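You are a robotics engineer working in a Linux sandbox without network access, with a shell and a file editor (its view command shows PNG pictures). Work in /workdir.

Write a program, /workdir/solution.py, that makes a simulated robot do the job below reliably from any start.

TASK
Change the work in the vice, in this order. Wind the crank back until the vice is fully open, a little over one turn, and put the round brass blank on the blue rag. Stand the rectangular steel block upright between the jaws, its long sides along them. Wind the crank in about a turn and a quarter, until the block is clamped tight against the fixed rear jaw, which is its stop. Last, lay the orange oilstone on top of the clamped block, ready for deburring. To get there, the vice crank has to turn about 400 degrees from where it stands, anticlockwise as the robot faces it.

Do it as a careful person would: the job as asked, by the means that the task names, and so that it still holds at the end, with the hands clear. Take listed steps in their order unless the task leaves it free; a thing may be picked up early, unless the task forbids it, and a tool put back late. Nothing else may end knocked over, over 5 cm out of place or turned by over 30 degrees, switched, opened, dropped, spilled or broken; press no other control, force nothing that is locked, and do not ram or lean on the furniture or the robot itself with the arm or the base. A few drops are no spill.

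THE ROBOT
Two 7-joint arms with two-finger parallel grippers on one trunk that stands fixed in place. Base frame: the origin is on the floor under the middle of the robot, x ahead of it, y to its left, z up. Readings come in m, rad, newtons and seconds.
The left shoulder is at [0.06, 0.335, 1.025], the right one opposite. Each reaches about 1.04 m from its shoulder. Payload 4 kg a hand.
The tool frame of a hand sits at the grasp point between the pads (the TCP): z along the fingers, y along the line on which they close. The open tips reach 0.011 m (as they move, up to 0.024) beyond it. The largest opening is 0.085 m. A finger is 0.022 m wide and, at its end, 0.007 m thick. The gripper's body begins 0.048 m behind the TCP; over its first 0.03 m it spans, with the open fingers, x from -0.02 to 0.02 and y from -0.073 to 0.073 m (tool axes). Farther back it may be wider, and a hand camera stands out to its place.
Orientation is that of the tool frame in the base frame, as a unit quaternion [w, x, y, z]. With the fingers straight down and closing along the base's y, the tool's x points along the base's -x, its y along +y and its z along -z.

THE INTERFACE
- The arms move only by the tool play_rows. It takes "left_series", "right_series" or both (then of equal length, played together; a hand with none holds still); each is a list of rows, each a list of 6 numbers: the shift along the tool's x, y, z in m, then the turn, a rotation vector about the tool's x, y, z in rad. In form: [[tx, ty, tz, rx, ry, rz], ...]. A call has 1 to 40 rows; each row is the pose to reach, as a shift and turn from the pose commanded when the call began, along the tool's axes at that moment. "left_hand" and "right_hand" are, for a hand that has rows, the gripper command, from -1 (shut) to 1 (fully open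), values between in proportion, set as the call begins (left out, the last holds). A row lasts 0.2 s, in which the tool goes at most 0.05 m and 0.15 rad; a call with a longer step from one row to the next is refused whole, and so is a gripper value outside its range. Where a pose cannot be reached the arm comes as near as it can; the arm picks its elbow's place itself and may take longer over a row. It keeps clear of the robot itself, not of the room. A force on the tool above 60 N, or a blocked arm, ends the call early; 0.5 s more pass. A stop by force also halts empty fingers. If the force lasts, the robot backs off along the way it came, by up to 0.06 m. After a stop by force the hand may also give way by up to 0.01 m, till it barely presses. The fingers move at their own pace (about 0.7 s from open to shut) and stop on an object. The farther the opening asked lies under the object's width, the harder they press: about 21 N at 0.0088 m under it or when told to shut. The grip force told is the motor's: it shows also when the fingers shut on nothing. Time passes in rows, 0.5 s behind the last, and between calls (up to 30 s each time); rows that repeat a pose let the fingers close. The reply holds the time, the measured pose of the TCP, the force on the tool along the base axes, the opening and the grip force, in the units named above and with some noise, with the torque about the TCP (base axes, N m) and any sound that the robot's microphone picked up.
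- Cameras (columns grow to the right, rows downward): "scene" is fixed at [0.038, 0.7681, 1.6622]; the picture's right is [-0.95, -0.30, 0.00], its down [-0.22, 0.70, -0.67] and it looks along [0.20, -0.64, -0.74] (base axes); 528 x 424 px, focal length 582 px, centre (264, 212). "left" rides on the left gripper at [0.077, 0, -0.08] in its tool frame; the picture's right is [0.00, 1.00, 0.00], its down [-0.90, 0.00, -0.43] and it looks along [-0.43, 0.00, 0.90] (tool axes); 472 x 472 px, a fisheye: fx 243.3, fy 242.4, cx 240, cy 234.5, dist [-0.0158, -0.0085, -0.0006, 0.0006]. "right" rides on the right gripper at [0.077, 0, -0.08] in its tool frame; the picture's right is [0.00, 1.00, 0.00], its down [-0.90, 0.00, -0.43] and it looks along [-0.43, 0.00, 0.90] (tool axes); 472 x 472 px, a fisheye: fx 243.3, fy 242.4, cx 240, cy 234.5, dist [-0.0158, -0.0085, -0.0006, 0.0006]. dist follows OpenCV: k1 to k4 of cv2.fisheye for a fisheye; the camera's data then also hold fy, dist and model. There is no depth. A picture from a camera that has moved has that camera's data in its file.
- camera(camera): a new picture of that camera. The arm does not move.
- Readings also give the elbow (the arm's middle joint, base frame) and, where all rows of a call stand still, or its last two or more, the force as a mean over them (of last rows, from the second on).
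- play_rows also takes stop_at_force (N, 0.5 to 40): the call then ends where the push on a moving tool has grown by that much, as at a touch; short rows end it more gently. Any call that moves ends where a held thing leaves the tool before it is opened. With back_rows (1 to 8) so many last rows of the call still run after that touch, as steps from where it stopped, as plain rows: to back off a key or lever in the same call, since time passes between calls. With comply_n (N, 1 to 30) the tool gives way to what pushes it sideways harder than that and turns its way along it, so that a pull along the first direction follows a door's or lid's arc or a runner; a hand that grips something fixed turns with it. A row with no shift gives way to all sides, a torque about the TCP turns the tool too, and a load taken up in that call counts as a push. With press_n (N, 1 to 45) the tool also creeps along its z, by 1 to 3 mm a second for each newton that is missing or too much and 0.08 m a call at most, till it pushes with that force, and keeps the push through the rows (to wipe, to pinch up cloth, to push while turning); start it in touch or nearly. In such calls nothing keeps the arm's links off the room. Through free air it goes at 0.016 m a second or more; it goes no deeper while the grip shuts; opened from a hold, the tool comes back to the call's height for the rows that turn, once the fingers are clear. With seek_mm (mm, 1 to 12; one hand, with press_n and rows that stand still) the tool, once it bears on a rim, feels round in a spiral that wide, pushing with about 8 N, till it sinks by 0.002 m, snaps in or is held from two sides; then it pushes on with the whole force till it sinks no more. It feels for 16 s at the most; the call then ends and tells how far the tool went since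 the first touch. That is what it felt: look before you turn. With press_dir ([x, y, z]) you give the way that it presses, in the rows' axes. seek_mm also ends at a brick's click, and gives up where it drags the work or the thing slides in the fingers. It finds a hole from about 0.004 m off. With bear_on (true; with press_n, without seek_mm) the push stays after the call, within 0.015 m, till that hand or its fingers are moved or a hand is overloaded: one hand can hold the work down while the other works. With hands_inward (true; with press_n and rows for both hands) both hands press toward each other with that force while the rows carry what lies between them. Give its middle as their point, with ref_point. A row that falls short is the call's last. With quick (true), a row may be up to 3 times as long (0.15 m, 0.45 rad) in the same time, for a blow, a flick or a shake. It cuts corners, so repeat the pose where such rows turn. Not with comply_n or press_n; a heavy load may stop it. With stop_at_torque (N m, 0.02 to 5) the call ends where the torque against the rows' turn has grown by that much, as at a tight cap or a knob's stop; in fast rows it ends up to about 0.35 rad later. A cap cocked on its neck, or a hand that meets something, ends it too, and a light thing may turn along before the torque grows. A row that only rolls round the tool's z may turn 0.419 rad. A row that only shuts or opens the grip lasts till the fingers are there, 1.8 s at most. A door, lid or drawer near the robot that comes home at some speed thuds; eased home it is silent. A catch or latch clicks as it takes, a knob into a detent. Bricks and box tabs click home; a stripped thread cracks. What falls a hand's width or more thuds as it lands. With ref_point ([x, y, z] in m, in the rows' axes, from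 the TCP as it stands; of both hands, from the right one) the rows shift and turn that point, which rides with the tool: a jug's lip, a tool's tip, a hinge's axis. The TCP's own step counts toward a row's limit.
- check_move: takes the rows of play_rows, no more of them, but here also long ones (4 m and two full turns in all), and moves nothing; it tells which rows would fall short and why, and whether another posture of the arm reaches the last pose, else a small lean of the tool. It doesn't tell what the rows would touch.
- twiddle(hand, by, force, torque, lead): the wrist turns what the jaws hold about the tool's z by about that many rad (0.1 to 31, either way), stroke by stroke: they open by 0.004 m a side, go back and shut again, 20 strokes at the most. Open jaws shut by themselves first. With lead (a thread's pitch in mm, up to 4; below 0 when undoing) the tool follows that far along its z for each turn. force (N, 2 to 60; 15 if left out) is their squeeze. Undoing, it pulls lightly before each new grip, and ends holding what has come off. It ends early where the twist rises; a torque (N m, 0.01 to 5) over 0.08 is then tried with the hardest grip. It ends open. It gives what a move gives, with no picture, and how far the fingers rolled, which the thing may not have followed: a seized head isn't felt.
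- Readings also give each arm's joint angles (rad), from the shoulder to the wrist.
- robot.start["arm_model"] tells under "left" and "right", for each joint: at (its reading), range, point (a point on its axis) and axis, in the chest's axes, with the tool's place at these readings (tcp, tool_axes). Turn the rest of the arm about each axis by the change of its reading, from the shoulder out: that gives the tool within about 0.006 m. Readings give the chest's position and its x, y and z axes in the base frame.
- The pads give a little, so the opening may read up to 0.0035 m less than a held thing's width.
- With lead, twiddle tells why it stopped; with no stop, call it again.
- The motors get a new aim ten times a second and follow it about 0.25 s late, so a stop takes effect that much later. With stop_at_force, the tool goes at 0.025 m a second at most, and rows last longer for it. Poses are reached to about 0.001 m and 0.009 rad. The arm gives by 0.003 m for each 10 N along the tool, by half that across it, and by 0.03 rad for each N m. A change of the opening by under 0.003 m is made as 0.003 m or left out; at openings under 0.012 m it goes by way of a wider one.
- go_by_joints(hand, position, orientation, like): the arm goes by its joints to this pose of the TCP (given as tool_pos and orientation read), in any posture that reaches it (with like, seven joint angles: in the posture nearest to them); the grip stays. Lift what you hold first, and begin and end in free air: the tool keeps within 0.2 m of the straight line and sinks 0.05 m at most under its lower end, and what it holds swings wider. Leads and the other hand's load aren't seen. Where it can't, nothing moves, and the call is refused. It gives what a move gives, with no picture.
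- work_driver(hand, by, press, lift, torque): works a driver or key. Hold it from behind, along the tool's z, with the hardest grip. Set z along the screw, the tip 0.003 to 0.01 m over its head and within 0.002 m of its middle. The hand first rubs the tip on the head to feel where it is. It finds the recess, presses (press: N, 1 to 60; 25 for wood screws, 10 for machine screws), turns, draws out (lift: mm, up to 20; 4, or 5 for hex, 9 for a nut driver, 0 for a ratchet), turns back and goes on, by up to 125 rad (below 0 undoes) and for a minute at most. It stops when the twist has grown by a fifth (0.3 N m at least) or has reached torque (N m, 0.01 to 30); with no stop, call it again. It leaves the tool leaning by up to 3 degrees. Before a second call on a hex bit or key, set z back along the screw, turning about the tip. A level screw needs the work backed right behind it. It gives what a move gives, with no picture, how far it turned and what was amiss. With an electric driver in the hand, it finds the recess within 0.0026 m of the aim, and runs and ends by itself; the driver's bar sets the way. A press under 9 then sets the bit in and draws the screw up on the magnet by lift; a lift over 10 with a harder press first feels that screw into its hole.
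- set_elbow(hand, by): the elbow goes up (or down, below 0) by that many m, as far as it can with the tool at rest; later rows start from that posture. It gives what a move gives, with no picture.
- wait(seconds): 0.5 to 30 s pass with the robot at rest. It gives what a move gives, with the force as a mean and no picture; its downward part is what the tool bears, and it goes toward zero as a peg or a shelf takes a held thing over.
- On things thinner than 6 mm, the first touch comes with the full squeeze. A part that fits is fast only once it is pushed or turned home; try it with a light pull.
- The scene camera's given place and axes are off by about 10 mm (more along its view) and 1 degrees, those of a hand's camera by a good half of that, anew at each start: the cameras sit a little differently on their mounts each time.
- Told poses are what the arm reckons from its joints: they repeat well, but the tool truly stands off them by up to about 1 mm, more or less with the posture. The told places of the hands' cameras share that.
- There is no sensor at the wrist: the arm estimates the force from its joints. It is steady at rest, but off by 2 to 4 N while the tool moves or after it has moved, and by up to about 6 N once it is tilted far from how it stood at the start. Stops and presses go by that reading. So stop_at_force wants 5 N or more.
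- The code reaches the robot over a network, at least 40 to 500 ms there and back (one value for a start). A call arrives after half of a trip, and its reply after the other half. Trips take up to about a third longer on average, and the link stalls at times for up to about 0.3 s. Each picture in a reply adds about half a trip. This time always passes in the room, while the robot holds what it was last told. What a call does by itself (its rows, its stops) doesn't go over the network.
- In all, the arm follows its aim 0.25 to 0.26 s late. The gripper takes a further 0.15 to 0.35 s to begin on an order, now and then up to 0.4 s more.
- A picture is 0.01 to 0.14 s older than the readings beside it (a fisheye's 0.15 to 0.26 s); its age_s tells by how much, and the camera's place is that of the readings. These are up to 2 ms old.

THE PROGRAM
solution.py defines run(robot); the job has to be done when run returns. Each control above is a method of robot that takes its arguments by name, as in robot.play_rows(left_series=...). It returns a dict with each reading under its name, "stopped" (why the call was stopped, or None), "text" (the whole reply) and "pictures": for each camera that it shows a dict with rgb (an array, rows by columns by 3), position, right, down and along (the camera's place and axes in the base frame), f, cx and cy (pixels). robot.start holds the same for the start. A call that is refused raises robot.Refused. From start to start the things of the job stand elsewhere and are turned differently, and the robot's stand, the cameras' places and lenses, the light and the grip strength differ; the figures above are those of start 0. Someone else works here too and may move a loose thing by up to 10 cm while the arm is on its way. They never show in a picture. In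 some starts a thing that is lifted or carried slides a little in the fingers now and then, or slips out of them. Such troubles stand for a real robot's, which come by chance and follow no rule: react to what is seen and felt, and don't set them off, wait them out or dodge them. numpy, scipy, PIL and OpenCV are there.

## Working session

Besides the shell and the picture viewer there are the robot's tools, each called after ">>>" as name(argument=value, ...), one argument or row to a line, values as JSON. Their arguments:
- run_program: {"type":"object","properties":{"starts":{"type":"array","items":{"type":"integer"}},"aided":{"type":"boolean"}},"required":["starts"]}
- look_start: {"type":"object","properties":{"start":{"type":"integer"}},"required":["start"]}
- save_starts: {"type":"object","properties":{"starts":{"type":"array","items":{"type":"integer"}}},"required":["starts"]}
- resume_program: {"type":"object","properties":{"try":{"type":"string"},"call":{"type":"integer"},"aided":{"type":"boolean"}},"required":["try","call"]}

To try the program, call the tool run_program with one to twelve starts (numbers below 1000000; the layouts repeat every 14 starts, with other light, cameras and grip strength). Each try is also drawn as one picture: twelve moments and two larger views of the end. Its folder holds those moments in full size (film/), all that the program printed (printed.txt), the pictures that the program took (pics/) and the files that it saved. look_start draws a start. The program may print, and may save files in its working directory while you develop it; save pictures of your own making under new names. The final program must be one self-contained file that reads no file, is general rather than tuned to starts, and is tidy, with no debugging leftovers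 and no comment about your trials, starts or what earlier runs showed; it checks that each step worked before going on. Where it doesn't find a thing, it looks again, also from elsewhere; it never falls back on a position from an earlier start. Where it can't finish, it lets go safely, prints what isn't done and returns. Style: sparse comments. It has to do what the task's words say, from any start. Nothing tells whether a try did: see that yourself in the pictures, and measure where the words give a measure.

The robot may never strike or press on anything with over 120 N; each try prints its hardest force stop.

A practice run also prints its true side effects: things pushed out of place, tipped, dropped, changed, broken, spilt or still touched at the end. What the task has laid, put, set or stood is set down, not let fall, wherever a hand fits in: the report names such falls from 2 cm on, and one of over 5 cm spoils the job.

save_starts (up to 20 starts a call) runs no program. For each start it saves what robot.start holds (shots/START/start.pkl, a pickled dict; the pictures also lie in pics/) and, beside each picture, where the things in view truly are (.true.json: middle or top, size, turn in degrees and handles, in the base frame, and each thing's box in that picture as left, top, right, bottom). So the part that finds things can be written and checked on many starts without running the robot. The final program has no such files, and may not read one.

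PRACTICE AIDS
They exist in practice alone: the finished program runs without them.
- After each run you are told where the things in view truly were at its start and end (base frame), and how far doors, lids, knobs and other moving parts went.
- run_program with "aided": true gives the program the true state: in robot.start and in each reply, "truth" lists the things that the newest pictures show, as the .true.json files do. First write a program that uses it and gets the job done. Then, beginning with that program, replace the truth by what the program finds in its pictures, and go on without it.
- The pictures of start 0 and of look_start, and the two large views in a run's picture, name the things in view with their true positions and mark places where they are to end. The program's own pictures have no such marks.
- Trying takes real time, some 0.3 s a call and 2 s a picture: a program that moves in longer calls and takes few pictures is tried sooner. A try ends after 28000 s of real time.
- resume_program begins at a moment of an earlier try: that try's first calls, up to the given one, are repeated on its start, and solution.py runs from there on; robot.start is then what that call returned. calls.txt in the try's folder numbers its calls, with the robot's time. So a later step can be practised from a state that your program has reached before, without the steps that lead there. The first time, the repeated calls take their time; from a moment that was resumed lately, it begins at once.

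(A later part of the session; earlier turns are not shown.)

```bash
cd /workdir && for r in runs/010_start2 runs/010_start7; do echo $r; grep -E 'angle|stop_at_force.: (22|30|10)' $r/log.txt | cut -d'}' -f2- | cut -c1-130 | paste - - | cut -c1-200; done; sed -n '/> bring block/,/> wind/p' runs/010_start2/log.txt | cut -c1-200
```

```text
runs/010_start2
 p [0.29, 0.0395, 0.9592] F [-4.0, -2.1, 1.9] gap 0.0196 crank 352.4  	   angle 352.1 tool z [ 0.08 -0.57 -0.81]
 p [0.3215, 0.0712, 0.9317] F [-2.4, -0.1, 4.9] gap 0.0196 crank 304.3  	   angle 304.3 tool z [ 0.08 -0.42 -0.9 ]
 p [0.3281, 0.0783, 0.8797] F [1.0, 1.9, 5.5] gap 0.0192 crank 257.2  	   angle 257.2 tool z [ 0.08 -0.42 -0.91]
 p [0.3054, 0.0555, 0.8363] F [3.6, 4.1, 0.0] gap 0.0192 crank 208.8  	   angle 208.8 tool z [ 0.07 -0.5  -0.87]
 p [0.2679, 0.0178, 0.8318] F [3.9, 4.3, 0.0] gap 0.0196 crank 159.9  	   angle 160.0 tool z [ 0.08 -0.64 -0.76]
 p [0.2403, -0.0101, 0.8708] F [-1.3, 1.2, -0.4] gap 0.0196 crank 110.1  	   angle 110.1 tool z [ 0.08 -0.63 -0.77]
 p [0.2429, -0.0069, 0.9257] F [1.2, 1.4, -6.1] gap 0.0192 crank 61.1  	   angle 60.6 tool z [ 0.08 -0.64 -0.77]
 p [0.2738, 0.0236, 0.9587] F [-3.8, -1.8, -1.1] gap 0.0196 crank 12.5  	   angle 11.9 tool z [ 0.07 -0.58 -0.81]
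 p [0.2803, 0.0305, 0.9594] F [-1.6, -0.7, -1.9] gap 0.0196 crank 0.2 stopped in row 8 (right hand): the force on the tool changed	   angle 0.5 tool z [ 0.08 -0.06 -1.  ]
 p [0.2434, -0.0071, 0.9371] F [0.6, 1.6, 1.0] gap 0.0196 crank 49.7  	   angle 49.8 tool z [ 0.08  0.35 -0.93]
 p [0.2336, -0.0172, 0.884] F [-0.7, -0.3, 3.9] gap 0.0196 crank 98.8  	   angle 99.4 tool z [ 0.08  0.26 -0.96]
 p [0.2558, 0.0056, 0.8382] F [0.0, 1.2, -0.2] gap 0.0196 crank 149.0  	   angle 149.1 tool z [ 0.08  0.17 -0.98]
 p [0.2945, 0.0448, 0.8319] F [-1.6, -2.1, -0.6] gap 0.0192 crank 198.6  	   angle 198.6 tool z [ 0.09  0.17 -0.98]
 p [0.3226, 0.0719, 0.869] F [-2.9, -0.2, -5.0] gap 0.0196 crank 247.1  	   angle 247.1 tool z [ 0.08  0.26 -0.96]
 p [0.3199, 0.0698, 0.9244] F [0.1, 2.1, -9.7] gap 0.0196 crank 296.5  	   angle 297.2 tool z [ 0.08  0.42 -0.9 ]
 p [0.2909, 0.0411, 0.9578] F [5.2, 5.4, -3.9] gap 0.0196 crank 344.4  	   angle 344.3 tool z [ 0.08  0.43 -0.9 ]
 p [0.2554, 0.0048, 0.9506] F [5.0, 5.6, 0.5] gap 0.0196 crank 391.2  	   angle 391.3 tool z [ 0.08  0.27 -0.96]
 p [0.2333, -0.0169, 0.9068] F [3.8, 1.4, 4.5] gap 0.0192 crank 438.6  	   angle 439.2 tool z [ 0.08  0.35 -0.93]
 p [0.2345, -0.0152, 0.881] F [-2.0, 2.3, -0.6] gap 0.0196 crank 458.7 stopped in row 11 (right hand): the force on the tool chang	   angle 461.9 tool z [ 0.08 -0.16 -0.98]
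 p [0.2343, -0.0153, 0.8803] F [-1.3, 0.2, -0.2] gap 0.0192 crank 458.6 stopped in row 3 (right hand): the force on the tool chang	   angle 462.6 tool z [ 0.08 -0.08 -0.99]
 p [0.2342, -0.0155, 0.8796] F [0.2, 0.3, -0.2] gap 0.0192 crank 458.7 stopped in row 3 (right hand): the force on the tool change	   angle 463.2 tool z [ 0.08 -0.05 -1.  ]
runs/010_start7
 p [0.2287, 0.2682, 0.9612] F [-1.5, -5.1, 1.2] gap 0.0192 crank 362.6  	   angle 362.6 tool z [-0.05 -0.18 -0.98]
 p [0.2287, 0.307, 0.9488] F [-0.1, -5.3, 4.3] gap 0.0192 crank 325.7  	   angle 325.5 tool z [-0.05 -0.01 -1.  ]
 p [0.2295, 0.3324, 0.9161] F [-1.7, -3.6, 6.0] gap 0.0195 crank 289.1  	   angle 288.8 tool z [-0.2   0.   -0.98]
 p [0.2296, 0.3337, 0.8767] F [0.7, 7.5, 6.3] gap 0.0195 crank 254.9  	   angle 254.1 tool z [-0.2   0.   -0.98]
 p [0.2284, 0.3103, 0.842] F [0.0, 8.4, 2.8] gap 0.0195 crank 217.1  	   angle 216.8 tool z [-0.05 -0.09 -0.99]
 p [0.2279, 0.2588, 0.8305] F [0.9, 8.5, 0.1] gap 0.0192 crank 168.1  	   angle 168.0 tool z [ 0.08 -0.35 -0.93]
 p [0.2273, 0.2151, 0.8627] F [-0.9, 0.4, -3.3] gap 0.0192 crank 118.4  	   angle 118.3 tool z [ 0.08 -0.49 -0.87]
 p [0.2278, 0.2084, 0.9077] F [-1.9, 0.3, -0.3] gap 0.0192 crank 78.7  	   angle 78.3 tool z [ 0.08 -0.42 -0.91]
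 p [0.2278, 0.2303, 0.9457] F [-2.3, 0.5, -1.0] gap 0.0195 crank 39.5  	   angle 39.4 tool z [ 0.08 -0.34 -0.94]
 p [0.2286, 0.269, 0.9613] F [0.6, -4.4, 1.1] gap 0.0192 crank 2.1  	   angle 1.9 tool z [-0.05 -0.18 -0.98]
 p [0.2296, 0.2671, 0.9578] F [2.1, -3.4, 1.5] gap 0.0195 crank 0.6 stopped in row 5 (right hand): the force on the tool changed b	   angle -0.5 tool z [-0.21  0.49 -0.85]
 p [0.2287, 0.2264, 0.9468] F [3.6, 6.9, 1.8] gap 0.0195 crank 36.5  	   angle 36.7 tool z [-0.05  0.58 -0.82]
 p [0.2277, 0.2038, 0.9102] F [1.6, 0.9, 0.5] gap 0.0192 crank 75.8  	   angle 76.2 tool z [ 0.08  0.35 -0.94]
 p [0.2287, 0.2135, 0.8557] F [0.6, 2.0, 2.4] gap 0.0192 crank 125.5  	   angle 125.8 tool z [-0.05  0.42 -0.91]
 p [0.2274, 0.2506, 0.831] F [0.8, -3.2, 2.4] gap 0.0192 crank 164.6  	   angle 164.6 tool z [ 0.08  0.26 -0.96]
 p [0.2274, 0.2937, 0.8339] F [1.3, -2.2, 0.3] gap 0.0195 crank 203.3  	   angle 203.2 tool z [ 0.08  0.34 -0.94]
 p [0.2279, 0.3247, 0.8623] F [2.7, -2.0, -5.6] gap 0.0192 crank 241.4  	   angle 241.4 tool z [-0.04  0.5  -0.87]
 p [0.2296, 0.3299, 0.9057] F [2.3, 0.4, -11.5] gap 0.0195 crank 280.2  	   angle 281.0 tool z [-0.19  0.64 -0.74]
 p [0.2291, 0.3089, 0.9432] F [4.1, 6.5, -4.1] gap 0.0195 crank 318.3  	   angle 319.1 tool z [-0.19  0.63 -0.75]
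 p [0.2291, 0.2695, 0.9596] F [0.8, 9.7, -2.7] gap 0.0195 crank 356.1  	   angle 356.6 tool z [-0.19  0.64 -0.74]
 p [0.2281, 0.2306, 0.9488] F [0.2, 9.1, 0.8] gap 0.0195 crank 393.3  	   angle 393.2 tool z [-0.05  0.51 -0.86]
 p [0.2273, 0.2042, 0.914] F [2.6, 3.1, -0.4] gap 0.0195 crank 433.0  	   angle 432.9 tool z [ 0.08  0.35 -0.93]
 p [0.2286, 0.2101, 0.866] F [-0.1, -3.7, 11.7] gap 0.0224 crank 459.3  	   angle 476.5 tool z [-0.05  0.43 -0.9 ]
 p [0.2309, 0.2045, 0.8517] F [-1.8, 0.0, 1.0] gap 0.0164 crank 459.4 stopped in row 8 (right hand): the held thing left the tool;	   angle 483.1 tool z [ 0.08 -0.1  -0.99]
 p [0.2308, 0.2058, 0.8515] F [0.3, 0.6, 0.5] gap 0.0164 crank 459.3 stopped in row 3 (right hand): the force on the tool changed 	   angle 483.9 tool z [ 0.08 -0.06 -1.  ]
 p [0.2309, 0.2077, 0.8519] F [-0.4, -0.9, 0.5] gap 0.0164 crank 459.3 stopped in row 3 (right hand): the force on the tool change	   angle 484.7 tool z [ 0.08  0.01 -1.  ]
> bring block
> pick_and_place block
> hover block
   plan right 0.04 open 0.064 tilt [0. 0.] dz 0.0362 way 17 cost 0.35 0.3s
> park left
   truth: steel offcut [0.583, -0.33, 0.869] -135.0 -> [0.561, -0.308, 0.871] -135.0 0
   truth: steel offcut [0.561, -0.308, 0.871] -135.0 -> [0.583, -0.33, 0.869] -135.0 0
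136 263.1 go_by_joints {} p [0.5817, -0.1796, 1.1261] F [0.4, 1.2, -0.8] gap 0.0851 crank 0.1  
   truth: steel offcut [0.583, -0.33, 0.869] -135.0 -> [0.561, -0.308, 0.871] -135.0 0
   truth: steel offcut [0.561, -0.308, 0.871] -135.0 -> [0.583, -0.33, 0.869] -135.0 0
137 264.6 go_by_joints {} p [0.5915, -0.1767, 1.0163] F [-0.1, -0.2, -0.9] gap 0.0851 crank 0.1  
   truth: steel offcut [0.583, -0.33, 0.869] -135.0 -> [0.561, -0.308, 0.871] -135.0 0
   truth: steel offcut [0.561, -0.308, 0.871] -135.0 -> [0.583, -0.33, 0.869] -135.0 0
138 265.4 play_rows {'right_series': 1, 'right_hand': 1.0} p [0.5914, -0.1768, 1.0164] F [-0.1, -0.2, -0.9] gap 0.0851 crank 0.1  
   truth: steel offcut [0.583, -0.33, 0.869] -135.0 -> [0.561, -0.308, 0.871] -135.0 0
   truth: steel offcut [0.561, -0.308, 0.871] -135.0 -> [0.583, -0.33, 0.869] -135.0 0
   truth: steel offcut [0.583, -0.33, 0.869] -135.0 -> [0.553, -0.338, 0.868] -135.0 0
139 265.4 camera {'camera': 'right'} crank 0.1  
   shot 23 right ['bring', 'pick_and_place', 'hover']
   plan right 0.04 open 0.064 tilt [0. 0.] dz 0.0362 way 17 cost 0.35 0.3s
   truth: steel offcut [0.553, -0.338, 0.868] -135.0 -> [0.561, -0.308, 0.871] -135.0 0
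   truth: steel offcut [0.561, -0.308, 0.871] -135.0 -> [0.583, -0.33, 0.869] -135.0 0
   truth: steel offcut [0.583, -0.33, 0.869] -135.0 -> [0.553, -0.338, 0.868] -135.0 0
140 266.6 play_rows {'right_series': 1} p [0.5914, -0.1768, 1.0164] F [-0.1, -0.2, -0.8] gap 0.0851 crank 0.1  
   truth: steel offcut [0.553, -0.338, 0.868] -135.0 -> [0.561, -0.308, 0.871] -135.0 0
   truth: steel offcut [0.561, -0.308, 0.871] -135.0 -> [0.583, -0.33, 0.869] -135.0 0
   truth: steel offcut [0.583, -0.33, 0.869] -135.0 -> [0.553, -0.338, 0.868] -135.0 0
141 268.0 play_rows {'right_series': 1, 'right_hand': 0.51} p [0.5914, -0.1768, 1.0164] F [0.1, -0.3, -0.9] gap 0.0644 crank 0.1  
   truth: steel offcut [0.553, -0.338, 0.868] -135.0 -> [0.561, -0.308, 0.871] -135.0 0
   truth: steel offcut [0.561, -0.308, 0.871] -135.0 -> [0.583, -0.33, 0.869] -135.0 0
   truth: steel offcut [0.583, -0.33, 0.869] -135.0 -> [0.553, -0.338, 0.868] -135.0 0
142 272.4 play_rows {'right_series': 19, 'stop_at_force': 8} p [0.5909, -0.1772, 0.9261] F [0.5, 1.1, 0.2] gap 0.0644 crank 0.1  
   truth: steel offcut [0.553, -0.338, 0.868] -135.0 -> [0.561, -0.308, 0.871] -135.0 0
   truth: steel offcut [0.561, -0.308, 0.871] -135.0 -> [0.583, -0.33, 0.869] -135.0 0
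   truth: steel offcut [0.583, -0.33, 0.869] -135.0 -> [0.553, -0.338, 0.868] -135.0 0
143 273.6 wait {'seconds': 0.5} crank 0.1  
   truth: steel offcut [0.553, -0.338, 0.868] -135.0 -> [0.561, -0.308, 0.871] -135.0 0
   truth: steel offcut [0.561, -0.308, 0.871] -135.0 -> [0.583, -0.33, 0.869] -135.0 0
   truth: steel offcut [0.583, -0.33, 0.869] -135.0 -> [0.553, -0.338, 0.868] -135.0 0
144 273.6 camera {'camera': 'right'} crank 0.1  
   shot 24 right ['_run_code', 'bring', 'pick_and_place']
   truth: steel offcut [0.553, -0.338, 0.868] -135.0 -> [0.561, -0.308, 0.871] -135.0 0
   truth: steel offcut [0.561, -0.308, 0.871] -135.0 -> [0.583, -0.33, 0.869] -135.0 0
   truth: steel offcut [0.583, -0.33, 0.869] -135.0 -> [0.553, -0.338, 0.868] -135.0 0
145 275.6 play_rows {'right_series': 1, 'right_hand': -1.0} p [0.5911, -0.1771, 0.9265] F [0.2, 1.0, -1.1] gap 0.04 crank 0.1  
   truth: milled steel block [0.591, -0.177, 0.89] -33.0 -> [0.572, -0.18, 0.89] -23.0 0
   truth: steel offcut [0.553, -0.338, 0.868] -135.0 -> [0.561, -0.308, 0.871] -135.0 0
   truth: steel offcut [0.561, -0.308, 0.871] -135.0 -> [0.583, -0.33, 0.869] -135.0 0
   truth: steel offcut [0.583, -0.33, 0.869] -135.0 -> [0.553, -0.338, 0.868] -135.0 0
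146 278.0 play_rows {'right_series': 17} p [0.5296, -0.1488, 1.0327] F [0.2, 1.4, -0.5] gap 0.0 crank 0.1 stopped in row 9 (right hand): the held thing left the tool; the comma 
   truth: steel offcut [0.553, -0.338, 0.868] -135.0 -> [0.561, -0.308, 0.871] -135.0 0
   truth: steel offcut [0.561, -0.308, 0.871] -135.0 -> [0.583, -0.33, 0.869] -135.0 0
   truth: steel offcut [0.583, -0.33, 0.869] -135.0 -> [0.553, -0.338, 0.868] -135.0 0
147 279.7 play_rows {'right_series': 1, 'right_hand': 0.27} p [0.5297, -0.1488, 1.0329] F [0.7, 1.6, -0.4] gap 0.0544 crank 0.1  
   truth: steel offcut [0.553, -0.338, 0.868] -135.0 -> [0.561, -0.308, 0.871] -135.0 0
   truth: steel offcut [0.561, -0.308, 0.871] -135.0 -> [0.583, -0.33, 0.869] -135.0 0
   truth: steel offcut [0.583, -0.33, 0.869] -135.0 -> [0.553, -0.338, 0.868] -135.0 0
148 281.3 play_rows {'right_series': 5} p [0.5297, -0.1492, 1.1023] F [0.2, 0.8, -1.3] gap 0.0544 crank 0.1  
> locate block
> park left
   truth: steel offcut [0.553, -0.338, 0.868] -135.0 -> [0.561, -0.308, 0.871] -135.0 0
   truth: steel offcut [0.561, -0.308, 0.871] -135.0 -> [0.553, -0.338, 0.868] -135.0 0
   truth: steel offcut [0.553, -0.338, 0.868] -135.0 -> [0.583, -0.33, 0.869] -135.0 0
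149 283.1 go_by_joints {} p [0.4655, -0.1489, 1.1255] F [0.2, -0.4, -0.4] gap 0.0544 crank 0.1  
   truth: steel offcut [0.583, -0.33, 0.869] -135.0 -> [0.561, -0.308, 0.871] -135.0 0
   truth: steel offcut [0.561, -0.308, 0.871] -135.0 -> [0.553, -0.338, 0.868] -135.0 0
   truth: steel offcut [0.553, -0.338, 0.868] -135.0 -> [0.583, -0.33, 0.869] -135.0 0
150 284.6 play_rows {'right_series': 1, 'right_hand': 1.0} p [0.4655, -0.1488, 1.1252] F [-0.2, -0.2, -1.0] gap 0.0851 crank 0.1  
   truth: steel offcut [0.583, -0.33, 0.869] -135.0 -> [0.561, -0.308, 0.871] -135.0 0
   truth: steel offcut [0.561, -0.308, 0.871] -135.0 -> [0.553, -0.338, 0.868] -135.0 0
   truth: steel offcut [0.553, -0.338, 0.868] -135.0 -> [0.583, -0.33, 0.869] -135.0 0
151 284.6 camera {'camera': 'right'} crank 0.1  
   shot 25 right ['bring', 'locate', 'look_at']
> pick_and_place block
> hover block
   plan right 0.04 open 0.064 tilt [0. 0.] dz 0.0322 way 21 cost 0.15 0.1s
> park left
   truth: steel offcut [0.583, -0.33, 0.869] -135.0 -> [0.561, -0.308, 0.871] -135.0 0
   truth: steel offcut [0.561, -0.308, 0.871] -135.0 -> [0.583, -0.33, 0.869] -135.0 0
   truth: steel offcut [0.583, -0.33, 0.869] -135.0 -> [0.553, -0.338, 0.868] -135.0 0
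152 294.1 go_by_joints {} p [0.5718, -0.1802, 1.012] F [1.1, 1.1, -1.0] gap 0.0851 crank 0.1  
   truth: steel offcut [0.553, -0.338, 0.868] -135.0 -> [0.561, -0.308, 0.871] -135.0 0
   truth: steel offcut [0.561, -0.308, 0.871] -135.0 -> [0.583, -0.33, 0.869] -135.0 0
   truth: steel offcut [0.583, -0.33, 0.869] -135.0 -> [0.553, -0.338, 0.868] -135.0 0
153 294.9 play_rows {'right_series': 1, 'right_hand': 1.0} p [0.5718, -0.1801, 1.0123] F [1.0, 1.1, -1.1] gap 0.0851 crank 0.1  
   truth: steel offcut [0.553, -0.338, 0.868] -135.0 -> [0.561, -0.308, 0.871] -135.0 0
   truth: steel offcut [0.561, -0.308, 0.871] -135.0 -> [0.583, -0.33, 0.869] -135.0 0
   truth: steel offcut [0.583, -0.33, 0.869] -135.0 -> [0.553, -0.338, 0.868] -135.0 0
154 294.9 camera {'camera': 'right'} crank 0.1  
   shot 26 right ['bring', 'pick_and_place', 'hover']
   plan right 0.04 open 0.064 tilt [0. 0.] dz 0.0322 way 21 cost 0.15 0.1s
   truth: steel offcut [0.553, -0.338, 0.868] -135.0 -> [0.561, -0.308, 0.871] -135.0 0
   truth: steel offcut [0.561, -0.308, 0.871] -135.0 -> [0.583, -0.33, 0.869] -135.0 0
   truth: steel offcut [0.583, -0.33, 0.869] -135.0 -> [0.553, -0.338, 0.868] -135.0 0
155 296.0 play_rows {'right_series': 1} p [0.5718, -0.1802, 1.0122] F [1.0, 1.3, -1.0] gap 0.0851 crank 0.1  
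   truth: steel offcut [0.553, -0.338, 0.868] -135.0 -> [0.561, -0.308, 0.871] -135.0 0
   truth: steel offcut [0.561, -0.308, 0.871] -135.0 -> [0.583, -0.33, 0.869] -135.0 0
   truth: steel offcut [0.583, -0.33, 0.869] -135.0 -> [0.553, -0.338, 0.868] -135.0 0
156 297.2 play_rows {'right_series': 1, 'right_hand': 0.51} p [0.5718, -0.1802, 1.0122] F [1.0, 1.2, -1.3] gap 0.0644 crank 0.1  
   truth: steel offcut [0.553, -0.338, 0.868] -135.0 -> [0.561, -0.308, 0.871] -135.0 0
   truth: steel offcut [0.561, -0.308, 0.871] -135.0 -> [0.583, -0.33, 0.869] -135.0 0
   truth: steel offcut [0.583, -0.33, 0.869] -135.0 -> [0.553, -0.338, 0.868] -135.0 0
157 301.6 play_rows {'right_series': 19, 'stop_at_force': 8} p [0.5718, -0.1803, 0.9219] F [0.2, 1.1, -0.8] gap 0.0644 crank 0.1  
   truth: steel offcut [0.553, -0.338, 0.868] -135.0 -> [0.561, -0.308, 0.871] -135.0 0
   truth: steel offcut [0.561, -0.308, 0.871] -135.0 -> [0.583, -0.33, 0.869] -135.0 0
   truth: steel offcut [0.583, -0.33, 0.869] -135.0 -> [0.553, -0.338, 0.868] -135.0 0
158 302.7 wait {'seconds': 0.5} crank 0.1  
   truth: steel offcut [0.553, -0.338, 0.868] -135.0 -> [0.561, -0.308, 0.871] -135.0 0
   truth: steel offcut [0.561, -0.308, 0.871] -135.0 -> [0.583, -0.33, 0.869] -135.0 0
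159 302.7 camera {'camera': 'right'} crank 0.1  
   shot 27 right ['_run_code', 'bring', 'pick_and_place']
   truth: steel offcut [0.583, -0.33, 0.869] -135.0 -> [0.561, -0.308, 0.871] -135.0 0
   truth: steel offcut [0.561, -0.308, 0.871] -135.0 -> [0.583, -0.33, 0.869] -135.0 0
160 304.3 play_rows {'right_series': 1, 'right_hand': -1.0} p [0.5718, -0.1803, 0.9222] F [0.0, 0.7, -0.6] gap 0.04 crank 0.1  
   truth: milled steel block [0.572, -0.18, 0.89] -23.0 -> [0.404, -0.093, 0.99] -135.0 0
   truth: steel offcut [0.583, -0.33, 0.869] -135.0 -> [0.561, -0.308, 0.871] -135.0 0
   truth: steel offcut [0.561, -0.308, 0.871] -135.0 -> [0.583, -0.33, 0.869] -135.0 0
161 309.2 play_rows {'right_series': 21} p [0.404, -0.0931, 1.0282] F [1.1, 0.0, -13.0] gap 0.04 crank 0.1  
   truth: steel offcut [0.583, -0.33, 0.869] -135.0 -> [0.561, -0.308, 0.871] -135.0 0
   truth: steel offcut [0.561, -0.308, 0.871] -135.0 -> [0.583, -0.33, 0.869] -135.0 0
162 310.3 wait {'seconds': 0.5} crank 0.1  
   truth: steel offcut [0.583, -0.33, 0.869] -135.0 -> [0.561, -0.308, 0.871] -135.0 0
   truth: steel offcut [0.561, -0.308, 0.871] -135.0 -> [0.583, -0.33, 0.869] -135.0 0
163 310.3 camera {'camera': 'right'} crank 0.1  
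   shot 28 right ['_run_code', 'bring', 'pick_and_place']
   truth: steel offcut [0.583, -0.33, 0.869] -135.0 -> [0.561, -0.308, 0.871] -135.0 0
   truth: steel offcut [0.561, -0.308, 0.871] -135.0 -> [0.583, -0.33, 0.869] -135.0 0
164 311.2 play_rows {'right_series': 1} p [0.4041, -0.0929, 1.0284] F [0.8, 0.6, -12.5] gap 0.04 crank 0.1  
   truth: milled steel block [0.404, -0.093, 0.991] -135.0 -> [0.405, -0.093, 0.937] -135.0 0
   truth: steel offcut [0.583, -0.33, 0.869] -135.0 -> [0.561, -0.308, 0.871] -135.0 0
   truth: steel offcut [0.561, -0.308, 0.871] -135.0 -> [0.583, -0.33, 0.869] -135.0 0
165 314.1 play_rows {'right_series': 11, 'stop_at_force': 12} p [0.4047, -0.0936, 0.9752] F [0.6, 0.5, -13.0] gap 0.04 crank 0.1  
   truth: steel offcut [0.583, -0.33, 0.869] -135.0 -> [0.561, -0.308, 0.871] -135.0 0
   truth: steel offcut [0.561, -0.308, 0.871] -135.0 -> [0.583, -0.33, 0.869] -135.0 0
166 316.0 play_rows {'right_series': 10, 'stop_at_force': 12} p [0.4042, -0.0938, 0.9728] F [-0.6, 0.8, -12.3] gap 0.04 crank 0.1 stopped in row 7 (right hand): the force on the tool changed by as muc
   truth: steel offcut [0.583, -0.33, 0.869] -135.0 -> [0.561, -0.308, 0.871] -135.0 0
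   truth: steel offcut [0.561, -0.308, 0.871] -135.0 -> [0.583, -0.33, 0.869] -135.0 0
167 317.4 play_rows {'right_series': 1, 'right_hand': 0.27} p [0.4043, -0.0928, 0.9731] F [0.8, 0.2, 0.3] gap 0.0536 crank 0.1  
   truth: steel offcut [0.583, -0.33, 0.869] -135.0 -> [0.561, -0.308, 0.871] -135.0 0
   truth: steel offcut [0.561, -0.308, 0.871] -135.0 -> [0.583, -0.33, 0.869] -135.0 0
168 319.1 play_rows {'right_series': 5} p [0.4038, -0.0935, 1.0429] F [-0.1, 0.5, -1.2] gap 0.0536 crank 0.1  
> locate block
> park left
   truth: steel offcut [0.583, -0.33, 0.869] -135.0 -> [0.561, -0.308, 0.871] -135.0 0
   truth: steel offcut [0.561, -0.308, 0.871] -135.0 -> [0.583, -0.33, 0.869] -135.0 0
169 325.0 go_by_joints {} p [0.3489, -0.0617, 1.0702] F [0.7, 1.3, -0.4] gap 0.0536 crank 0.1  
   truth: steel offcut [0.583, -0.33, 0.869] -135.0 -> [0.561, -0.308, 0.871] -135.0 0
   truth: steel offcut [0.561, -0.308, 0.871] -135.0 -> [0.583, -0.33, 0.869] -135.0 0
170 326.4 play_rows {'right_series': 1, 'right_hand': 1.0} p [0.3488, -0.0617, 1.0703] F [0.6, 1.5, -0.4] gap 0.0851 crank 0.1  
   truth: steel offcut [0.583, -0.33, 0.869] -135.0 -> [0.561, -0.308, 0.871] -135.0 0
   truth: steel offcut [0.561, -0.308, 0.871] -135.0 -> [0.553, -0.338, 0.868] -135.0 0
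   truth: steel offcut [0.553, -0.338, 0.868] -135.0 -> [0.583, -0.33, 0.869] -135.0 0
171 326.4 camera {'camera': 'right'} crank 0.1  
   shot 29 right ['bring', 'locate', 'look_at']
> wind 7.85 30
```

```bash
cd /workdir && ls && ls src dev runs && wc -l src/*.py dev/*.py && cat src/a_geometry.py
```

```text
dev
pics
runs
shots
solution.py
src
start0
dev:
aided.py
all_left.png
all_right.png
all_scene.png
ba0.py
ba1.py
base.py
build.py
ex1.py
ex2.py
ex3.py
ex4.py
ex5.py
ex6.py
geo.py
kin0.py
log.py
mock.py
s.png
sheet.py
sweep.py
t_crank.py
t_kin.py
t_self.py
t_why.py
tri.py
truth.py

runs:
002_start4
003_start4
004_start4
005_start4
006_start3
007_start2
007_start7
008_start2
009_start11
009_start7
010_start2
010_start7

src:
a_geometry.py
b_body.py
c_vision.py
d_planning.py
e_job.py
  284 src/a_geometry.py
   78 src/b_body.py
    7 src/c_vision.py
  239 src/d_planning.py
  205 src/e_job.py
   43 dev/aided.py
   53 dev/ba0.py
   43 dev/ba1.py
   64 dev/base.py
    4 dev/build.py
   27 dev/ex1.py
   46 dev/ex2.py
   36 dev/ex3.py
   13 dev/ex4.py
   27 dev/ex5.py
   18 dev/ex6.py
   29 dev/geo.py
   22 dev/kin0.py
   83 dev/log.py
   62 dev/mock.py
   11 dev/sheet.py
   37 dev/sweep.py
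   16 dev/t_crank.py
   17 dev/t_kin.py
   11 dev/t_self.py
   19 dev/t_why.py
   27 dev/tri.py
   11 dev/truth.py
 1532 total
"""Change the work in a vice: open it, swap the blank for the block, clamp it, lay the oilstone on.

Poses are 4 x 4 matrices in the base frame. The vice's own frame has its origin on the bench under
the middle of the open jaws, x along the screw away from the crank, y to the left and z up.
"""
from collections import namedtuple
from functools import lru_cache
from itertools import product

import cv2
import numpy as np
from scipy.spatial.transform import Rotation

HANDS = ("left", "right")
WIDEST = 0.085
CAMERA_PLACE = np.array([0.077, 0.0, -0.08])
TRUNK = (((-0.200, -0.445, 0.700), (0.170, 0.445, 0.760)), ((-0.060, -0.035, 0.760), (0.005, 0.035, 1.800)))

BLOCK = np.array([0.070, 0.040, 0.060])
STONE = np.array([0.100, 0.028, 0.024])
BLANK = np.array([0.040, 0.050, 0.040])
TIN = np.array([0.087, 0.087, 0.060])

BED = 0.045
JAW_TOP = 0.080
REAR_JAW = 0.023
PITCH = 0.005
CRANK_AXIS = 0.028
CRANK_RADIUS = 0.066
CRANK_GRIP = -0.174
CRANK_THICKNESS = 0.020
CRANK_OPENING = 0.036
TURN_TO_OPEN = np.radians(400)
TURN_TO_CLAMP = np.radians(450)

# Boxes as (low corner, high corner) in the vice's frame.
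BENCH = ((-0.105, -0.128, -0.800), (0.490, 0.700, 0.0))
FIXTURES = (
    ((0.160, 0.148, 0.0), (0.400, 0.392, 0.065)),      # cleaner: base and controls
    ((0.185, 0.150, 0.0), (0.400, 0.390, 0.175)),      # cleaner: tank
    ((0.200, 0.215, 0.0), (0.230, 0.325, 0.215)),      # cleaner: handle
    ((-0.035, 0.460, 0.0), (0.200, 0.660, 0.380)),     # height gauge
    ((0.355, -0.095, 0.405), (0.500, 0.365, 0.620)),   # control panel over the bench
    ((0.342, -0.065, 0.445), (0.360, 0.345, 0.505)),   # its buttons
    ((0.318, -0.060, 0.448), (0.360, -0.008, 0.500)),  # its emergency stop
    ((0.485, -0.170, -0.800), (1.200, 1.200, 1.000)),  # the machine behind the bench
    ((-2.000, -1.200, -0.800), (1.200, -1.060, 1.000)),  # the side wall
)


class Trouble(Exception):
    pass


def other(hand):
    return HANDS[hand == "left"]


def shift(x=0.0, y=0.0, z=0.0):
    pose = np.eye(4)
    pose[:3, 3] = x, y, z
    return pose


def turn(x=0.0, y=0.0, z=0.0):
    pose = np.eye(4)
    pose[:3, :3] = cv2.Rodrigues(np.array([x, y, z], float))[0]
    return pose


def nudge(six):
    return shift(*six[:3]) @ turn(*six[3:6])


def inv(pose):
    return np.linalg.inv(pose)


def apply(pose, points):
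    return np.asarray(points) @ pose[:3, :3].T + pose[:3, 3]


def rotvec(matrix):
    return cv2.Rodrigues(matrix[:3, :3])[0].ravel()


def heading(pose):
    return np.arctan2(pose[1, 0], pose[0, 0])


def wrap(angle, period=2 * np.pi):
    return (angle + period / 2) % period - period / 2


def unit(vectors):
    return vectors / (np.linalg.norm(vectors, axis=-1, keepdims=True) + 1e-12)


def apart(a, b):
    return np.linalg.norm(a[:3, 3] - b[:3, 3]), np.linalg.norm(rotvec(inv(a) @ b))


def line(a, b, step=0.03, roll=0.11):
    """Evenly spaced poses from a (left out) to b."""
    distance, angle = apart(a, b)
    count = int(max(1, np.ceil(distance / step), np.ceil(angle / roll)))
    way, swing = b[:3, 3] - a[:3, 3], rotvec(inv(a) @ b)
    return [shift(*way * s) @ a @ turn(*swing * s) for s in np.arange(1, count + 1) / count]


DOWN = turn(y=np.pi)


class Solid(namedtuple("Solid", "pose size axis", defaults=(None,))):
    """A box, or a cylinder round its own axis of that number."""

    def at(self, pose):
        return self._replace(pose=pose)

    def distance(self, points):
        local = self.pose[:3, :3].T @ (np.reshape(points, (-1, 3)) - self.pose[:3, 3]).T
        out = np.abs(local) - self.size[:, None] / 2
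        if self.axis is not None:
            radial = np.hypot(local[self.axis - 1], local[self.axis - 2]) - self.size[self.axis - 1] / 2
            out = np.array([radial, out[self.axis]])
        distance = np.sqrt(np.sum(np.maximum(out, 0) ** 2, axis=0)) + np.minimum(out.max(0), 0)
        return distance.reshape(np.shape(points)[:-1])

    def balls(self):
        """Points all over the solid, as balls without a radius."""
        points = np.array(list(product(*[np.linspace(-s, s, 5) / 2 for s in self.size])))
        points = points[self.at(np.eye(4)).distance(points) < 0.003]
        return np.c_[points, np.zeros(len(points))]

    def height(self):
        up = np.abs(self.pose[2, :3])
        if self.axis is None:
            return up @ self.size
        along = min(up[self.axis], 1.0)
        return along * self.size[self.axis] + np.sqrt(1 - along ** 2) * self.size[self.axis - 1]


def box(frame, low, high, axis=None):
    low, high = np.array(low), np.array(high)
    return Solid(frame @ shift(*(low + high) / 2), high - low, axis)


def rod(a, b, radius):
    along, length = unit(b - a), np.linalg.norm(b - a)
    side = unit(np.cross(along, (0.6, 0.8, 0.01)))
    pose = shift(*(a + b) / 2)
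    pose[:3, :3] = np.c_[side, np.cross(along, side), along]
    return Solid(pose, np.array([2 * radius, 2 * radius, length]), 2)


def clearance(balls, solids):
    centres = np.ascontiguousarray(balls[..., :3])
    return np.min(np.min([solid.distance(centres) for solid in solids], axis=0) - balls[..., 3], axis=-1)


def placed(pose, balls):
    return np.c_[apply(pose, balls[:, :3]), balls[:, 3]]


def front_jaw(crank):
    return crank / (2 * np.pi) * PITCH - REAR_JAW


def vice_solids(vice, crank):
    front = front_jaw(crank)
    return [box(vice, (-0.091, -0.069, 0), (0.086, 0.069, 0.012)),
            box(vice, (-0.091, -0.040, 0), (0.072, 0.040, BED)),
            box(vice, (-0.104, -0.028, 0.005), (-0.082, 0.028, 0.054)),
            box(vice, (front - 0.034, -0.047, BED), (front, 0.047, JAW_TOP)),
            box(vice, (REAR_JAW, -0.047, BED), (0.070, 0.047, JAW_TOP))] + [
            box(vice @ shift(x, y), (-0.01, -0.01, 0), (0.01, 0.01, 0.026), 2)
            for x, y in product((-0.071, 0.071), (-0.056, 0.056))]


def crank_solids(vice, angle):
    crank = vice @ shift(z=CRANK_AXIS) @ turn(x=angle)
    half = CRANK_THICKNESS / 2
    return [box(crank @ shift(z=CRANK_RADIUS), (-0.202, -half, -half), (-0.144, half, half), 0),
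            box(crank, (-0.140, -0.009, -0.009), (-0.133, 0.009, CRANK_RADIUS + 0.009)),
            box(crank, (-0.133, -0.011, -0.011), (-0.104, 0.011, 0.011), 0)]


def fingertip(gap):
    """How far the tips reach beyond the TCP at this opening."""
    return np.sqrt(0.0572 ** 2 - (gap / 2 - 0.005) ** 2) - 0.032


@lru_cache(64)
def hand_balls(gap):
    """The gripper, its cameras and the wrist as balls (x, y, z, radius) in the tool frame."""
    half, tip = gap / 2, fingertip(gap)
    finger = [(x, half + 0.0035, tip - back, 0.0035)
              for x in (-0.0075, 0, 0.0075) for back in (0.0035, 0.012, 0.022)]
    for x in (-0.007, 0.007):
        finger += [(x, half + 0.007, tip - 0.033, 0.007), (x, half + 0.013, tip - 0.045, 0.009),
                   (x, half + 0.025, tip - 0.052, 0.007), (x, half / 2 + 0.042, tip / 2 - 0.064, 0.009),
                   (x, 0.058, -0.075, 0.010)]
    finger += [(0, 0.02, -0.068, 0.02), (0.06, 0.028, -0.15, 0.024)]
    body = [(0, 0, -0.068, 0.02), (0, 0, -0.11, 0.04), (-0.046, 0, -0.097, 0.02), (-0.046, 0, -0.115, 0.02),
            (0.083, 0, -0.088, 0.024), (0.06, 0, -0.15, 0.024)]
    body += [(0, 0, -back, 0.048) for back in (0.16, 0.2, 0.24, 0.28, 0.31)]
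    finger = np.array(finger)
    return np.vstack([finger, finger * (1, -1, 1, 1), body])


class Arm:
    def __init__(self, model, chest):
        self.zero = np.array(model["at"])
        self.points = apply(chest, model["point"])
        self.axes = unit(np.array(model["axis"]) @ chest[:3, :3].T)
        tool = shift(*model["tcp"])
        tool[:3, :3] = Rotation.from_matrix(np.array(model["tool_axes"]).T).as_matrix()
        self.tool = chest @ tool
        self.low, self.high = np.array(model["range"]).T + [[0.04], [-0.04]]
        self.low[3] += 0.2
        self.shoulder = self.points[1]
        chain = [self.shoulder, self.points[3], self.points[5], self.tool[:3, 3]]
        self.upper, self.fore, self.wrist = np.linalg.norm(np.diff(chain, axis=0), axis=1)

    def forward(self, q):
        """The tool's pose, and a point on each joint's axis with that axis."""
        rotation, offset = np.eye(3), np.zeros(3)
        points, axes = np.empty((7, 3)), np.empty((7, 3))
        for i, angle in enumerate(q - self.zero):
            points[i], axes[i] = rotation @ self.points[i] + offset, rotation @ self.axes[i]
            rotation = rotation @ cv2.Rodrigues(self.axes[i] * angle)[0]
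            offset = points[i] - rotation @ self.points[i]
        moved = shift(*offset)
        moved[:3, :3] = rotation
        return moved @ self.tool, points, axes

    def converge(self, q, goal, free=np.ones(7)):
        for _ in range(25):
            pose, points, axes = self.forward(q)
            error = np.r_[goal[:3, 3] - pose[:3, 3], rotvec(goal[:3, :3] @ pose[:3, :3].T)]
            if np.abs(error).max() < 3e-4:
                return q
            jacobian = np.vstack([np.cross(axes, pose[:3, 3] - points).T, axes.T]) * free
            change = jacobian.T @ np.linalg.solve(jacobian @ jacobian.T + 1e-5 * np.eye(6), error)
            q = q + change * min(1.0, 0.4 / np.abs(change).max())
        return None

    def allows(self, q):
        return q is not None and np.all(q > self.low) and np.all(q < self.high)

    def posture(self, goal):
        """The joint angles with the elbow straight up, or None."""
        x, y, z = goal[:3, 3] - self.wrist * goal[:3, 2] - self.shoulder
        reach = np.linalg.norm([x, y, z])
        cosine = (reach ** 2 - self.upper ** 2 - self.fore ** 2) / (2 * self.upper * self.fore)
        if not -0.82 < cosine < 0.99:
            return None
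        bend = np.arccos(cosine)
        lean = np.arctan2(np.hypot(x, y), z) - np.arcsin(self.fore * np.sin(bend) / reach)
        q = np.array([np.sign(self.axes[0, 2]) * np.arctan2(y, x), lean, 0, bend, 0, np.pi - lean - bend, 0])
        pose, _, axes = self.forward(q)
        q[6] = np.arctan2(np.cross(pose[:3, 0], goal[:3, 0]) @ axes[6], pose[:3, 0] @ goal[:3, 0])
        q = self.converge(q, goal, np.array([1, 1, 0, 1, 1, 1, 1]))
        if q is not None:
            q[6] = wrap(q[6])
        return q if self.allows(q) else None

    def track(self, q, poses):
        """The postures in which the arm would follow these poses, or None if it can't."""
        postures = []
        for pose in poses:
            q = self.converge(q, pose)
            if not self.allows(q):
                return None
            postures.append(q)
        return postures

    def link_balls(self, q):
        points = self.forward(q)[1]
        centres = np.vstack([np.linspace(points[5], points[3], 8), (points[3] + points[1]) / 2])
        return np.c_[centres, np.full(len(centres), 0.05)]

    def balls(self, q, gap):
        return np.vstack([placed(self.forward(q)[0], hand_balls(gap)), self.link_balls(q)])
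```

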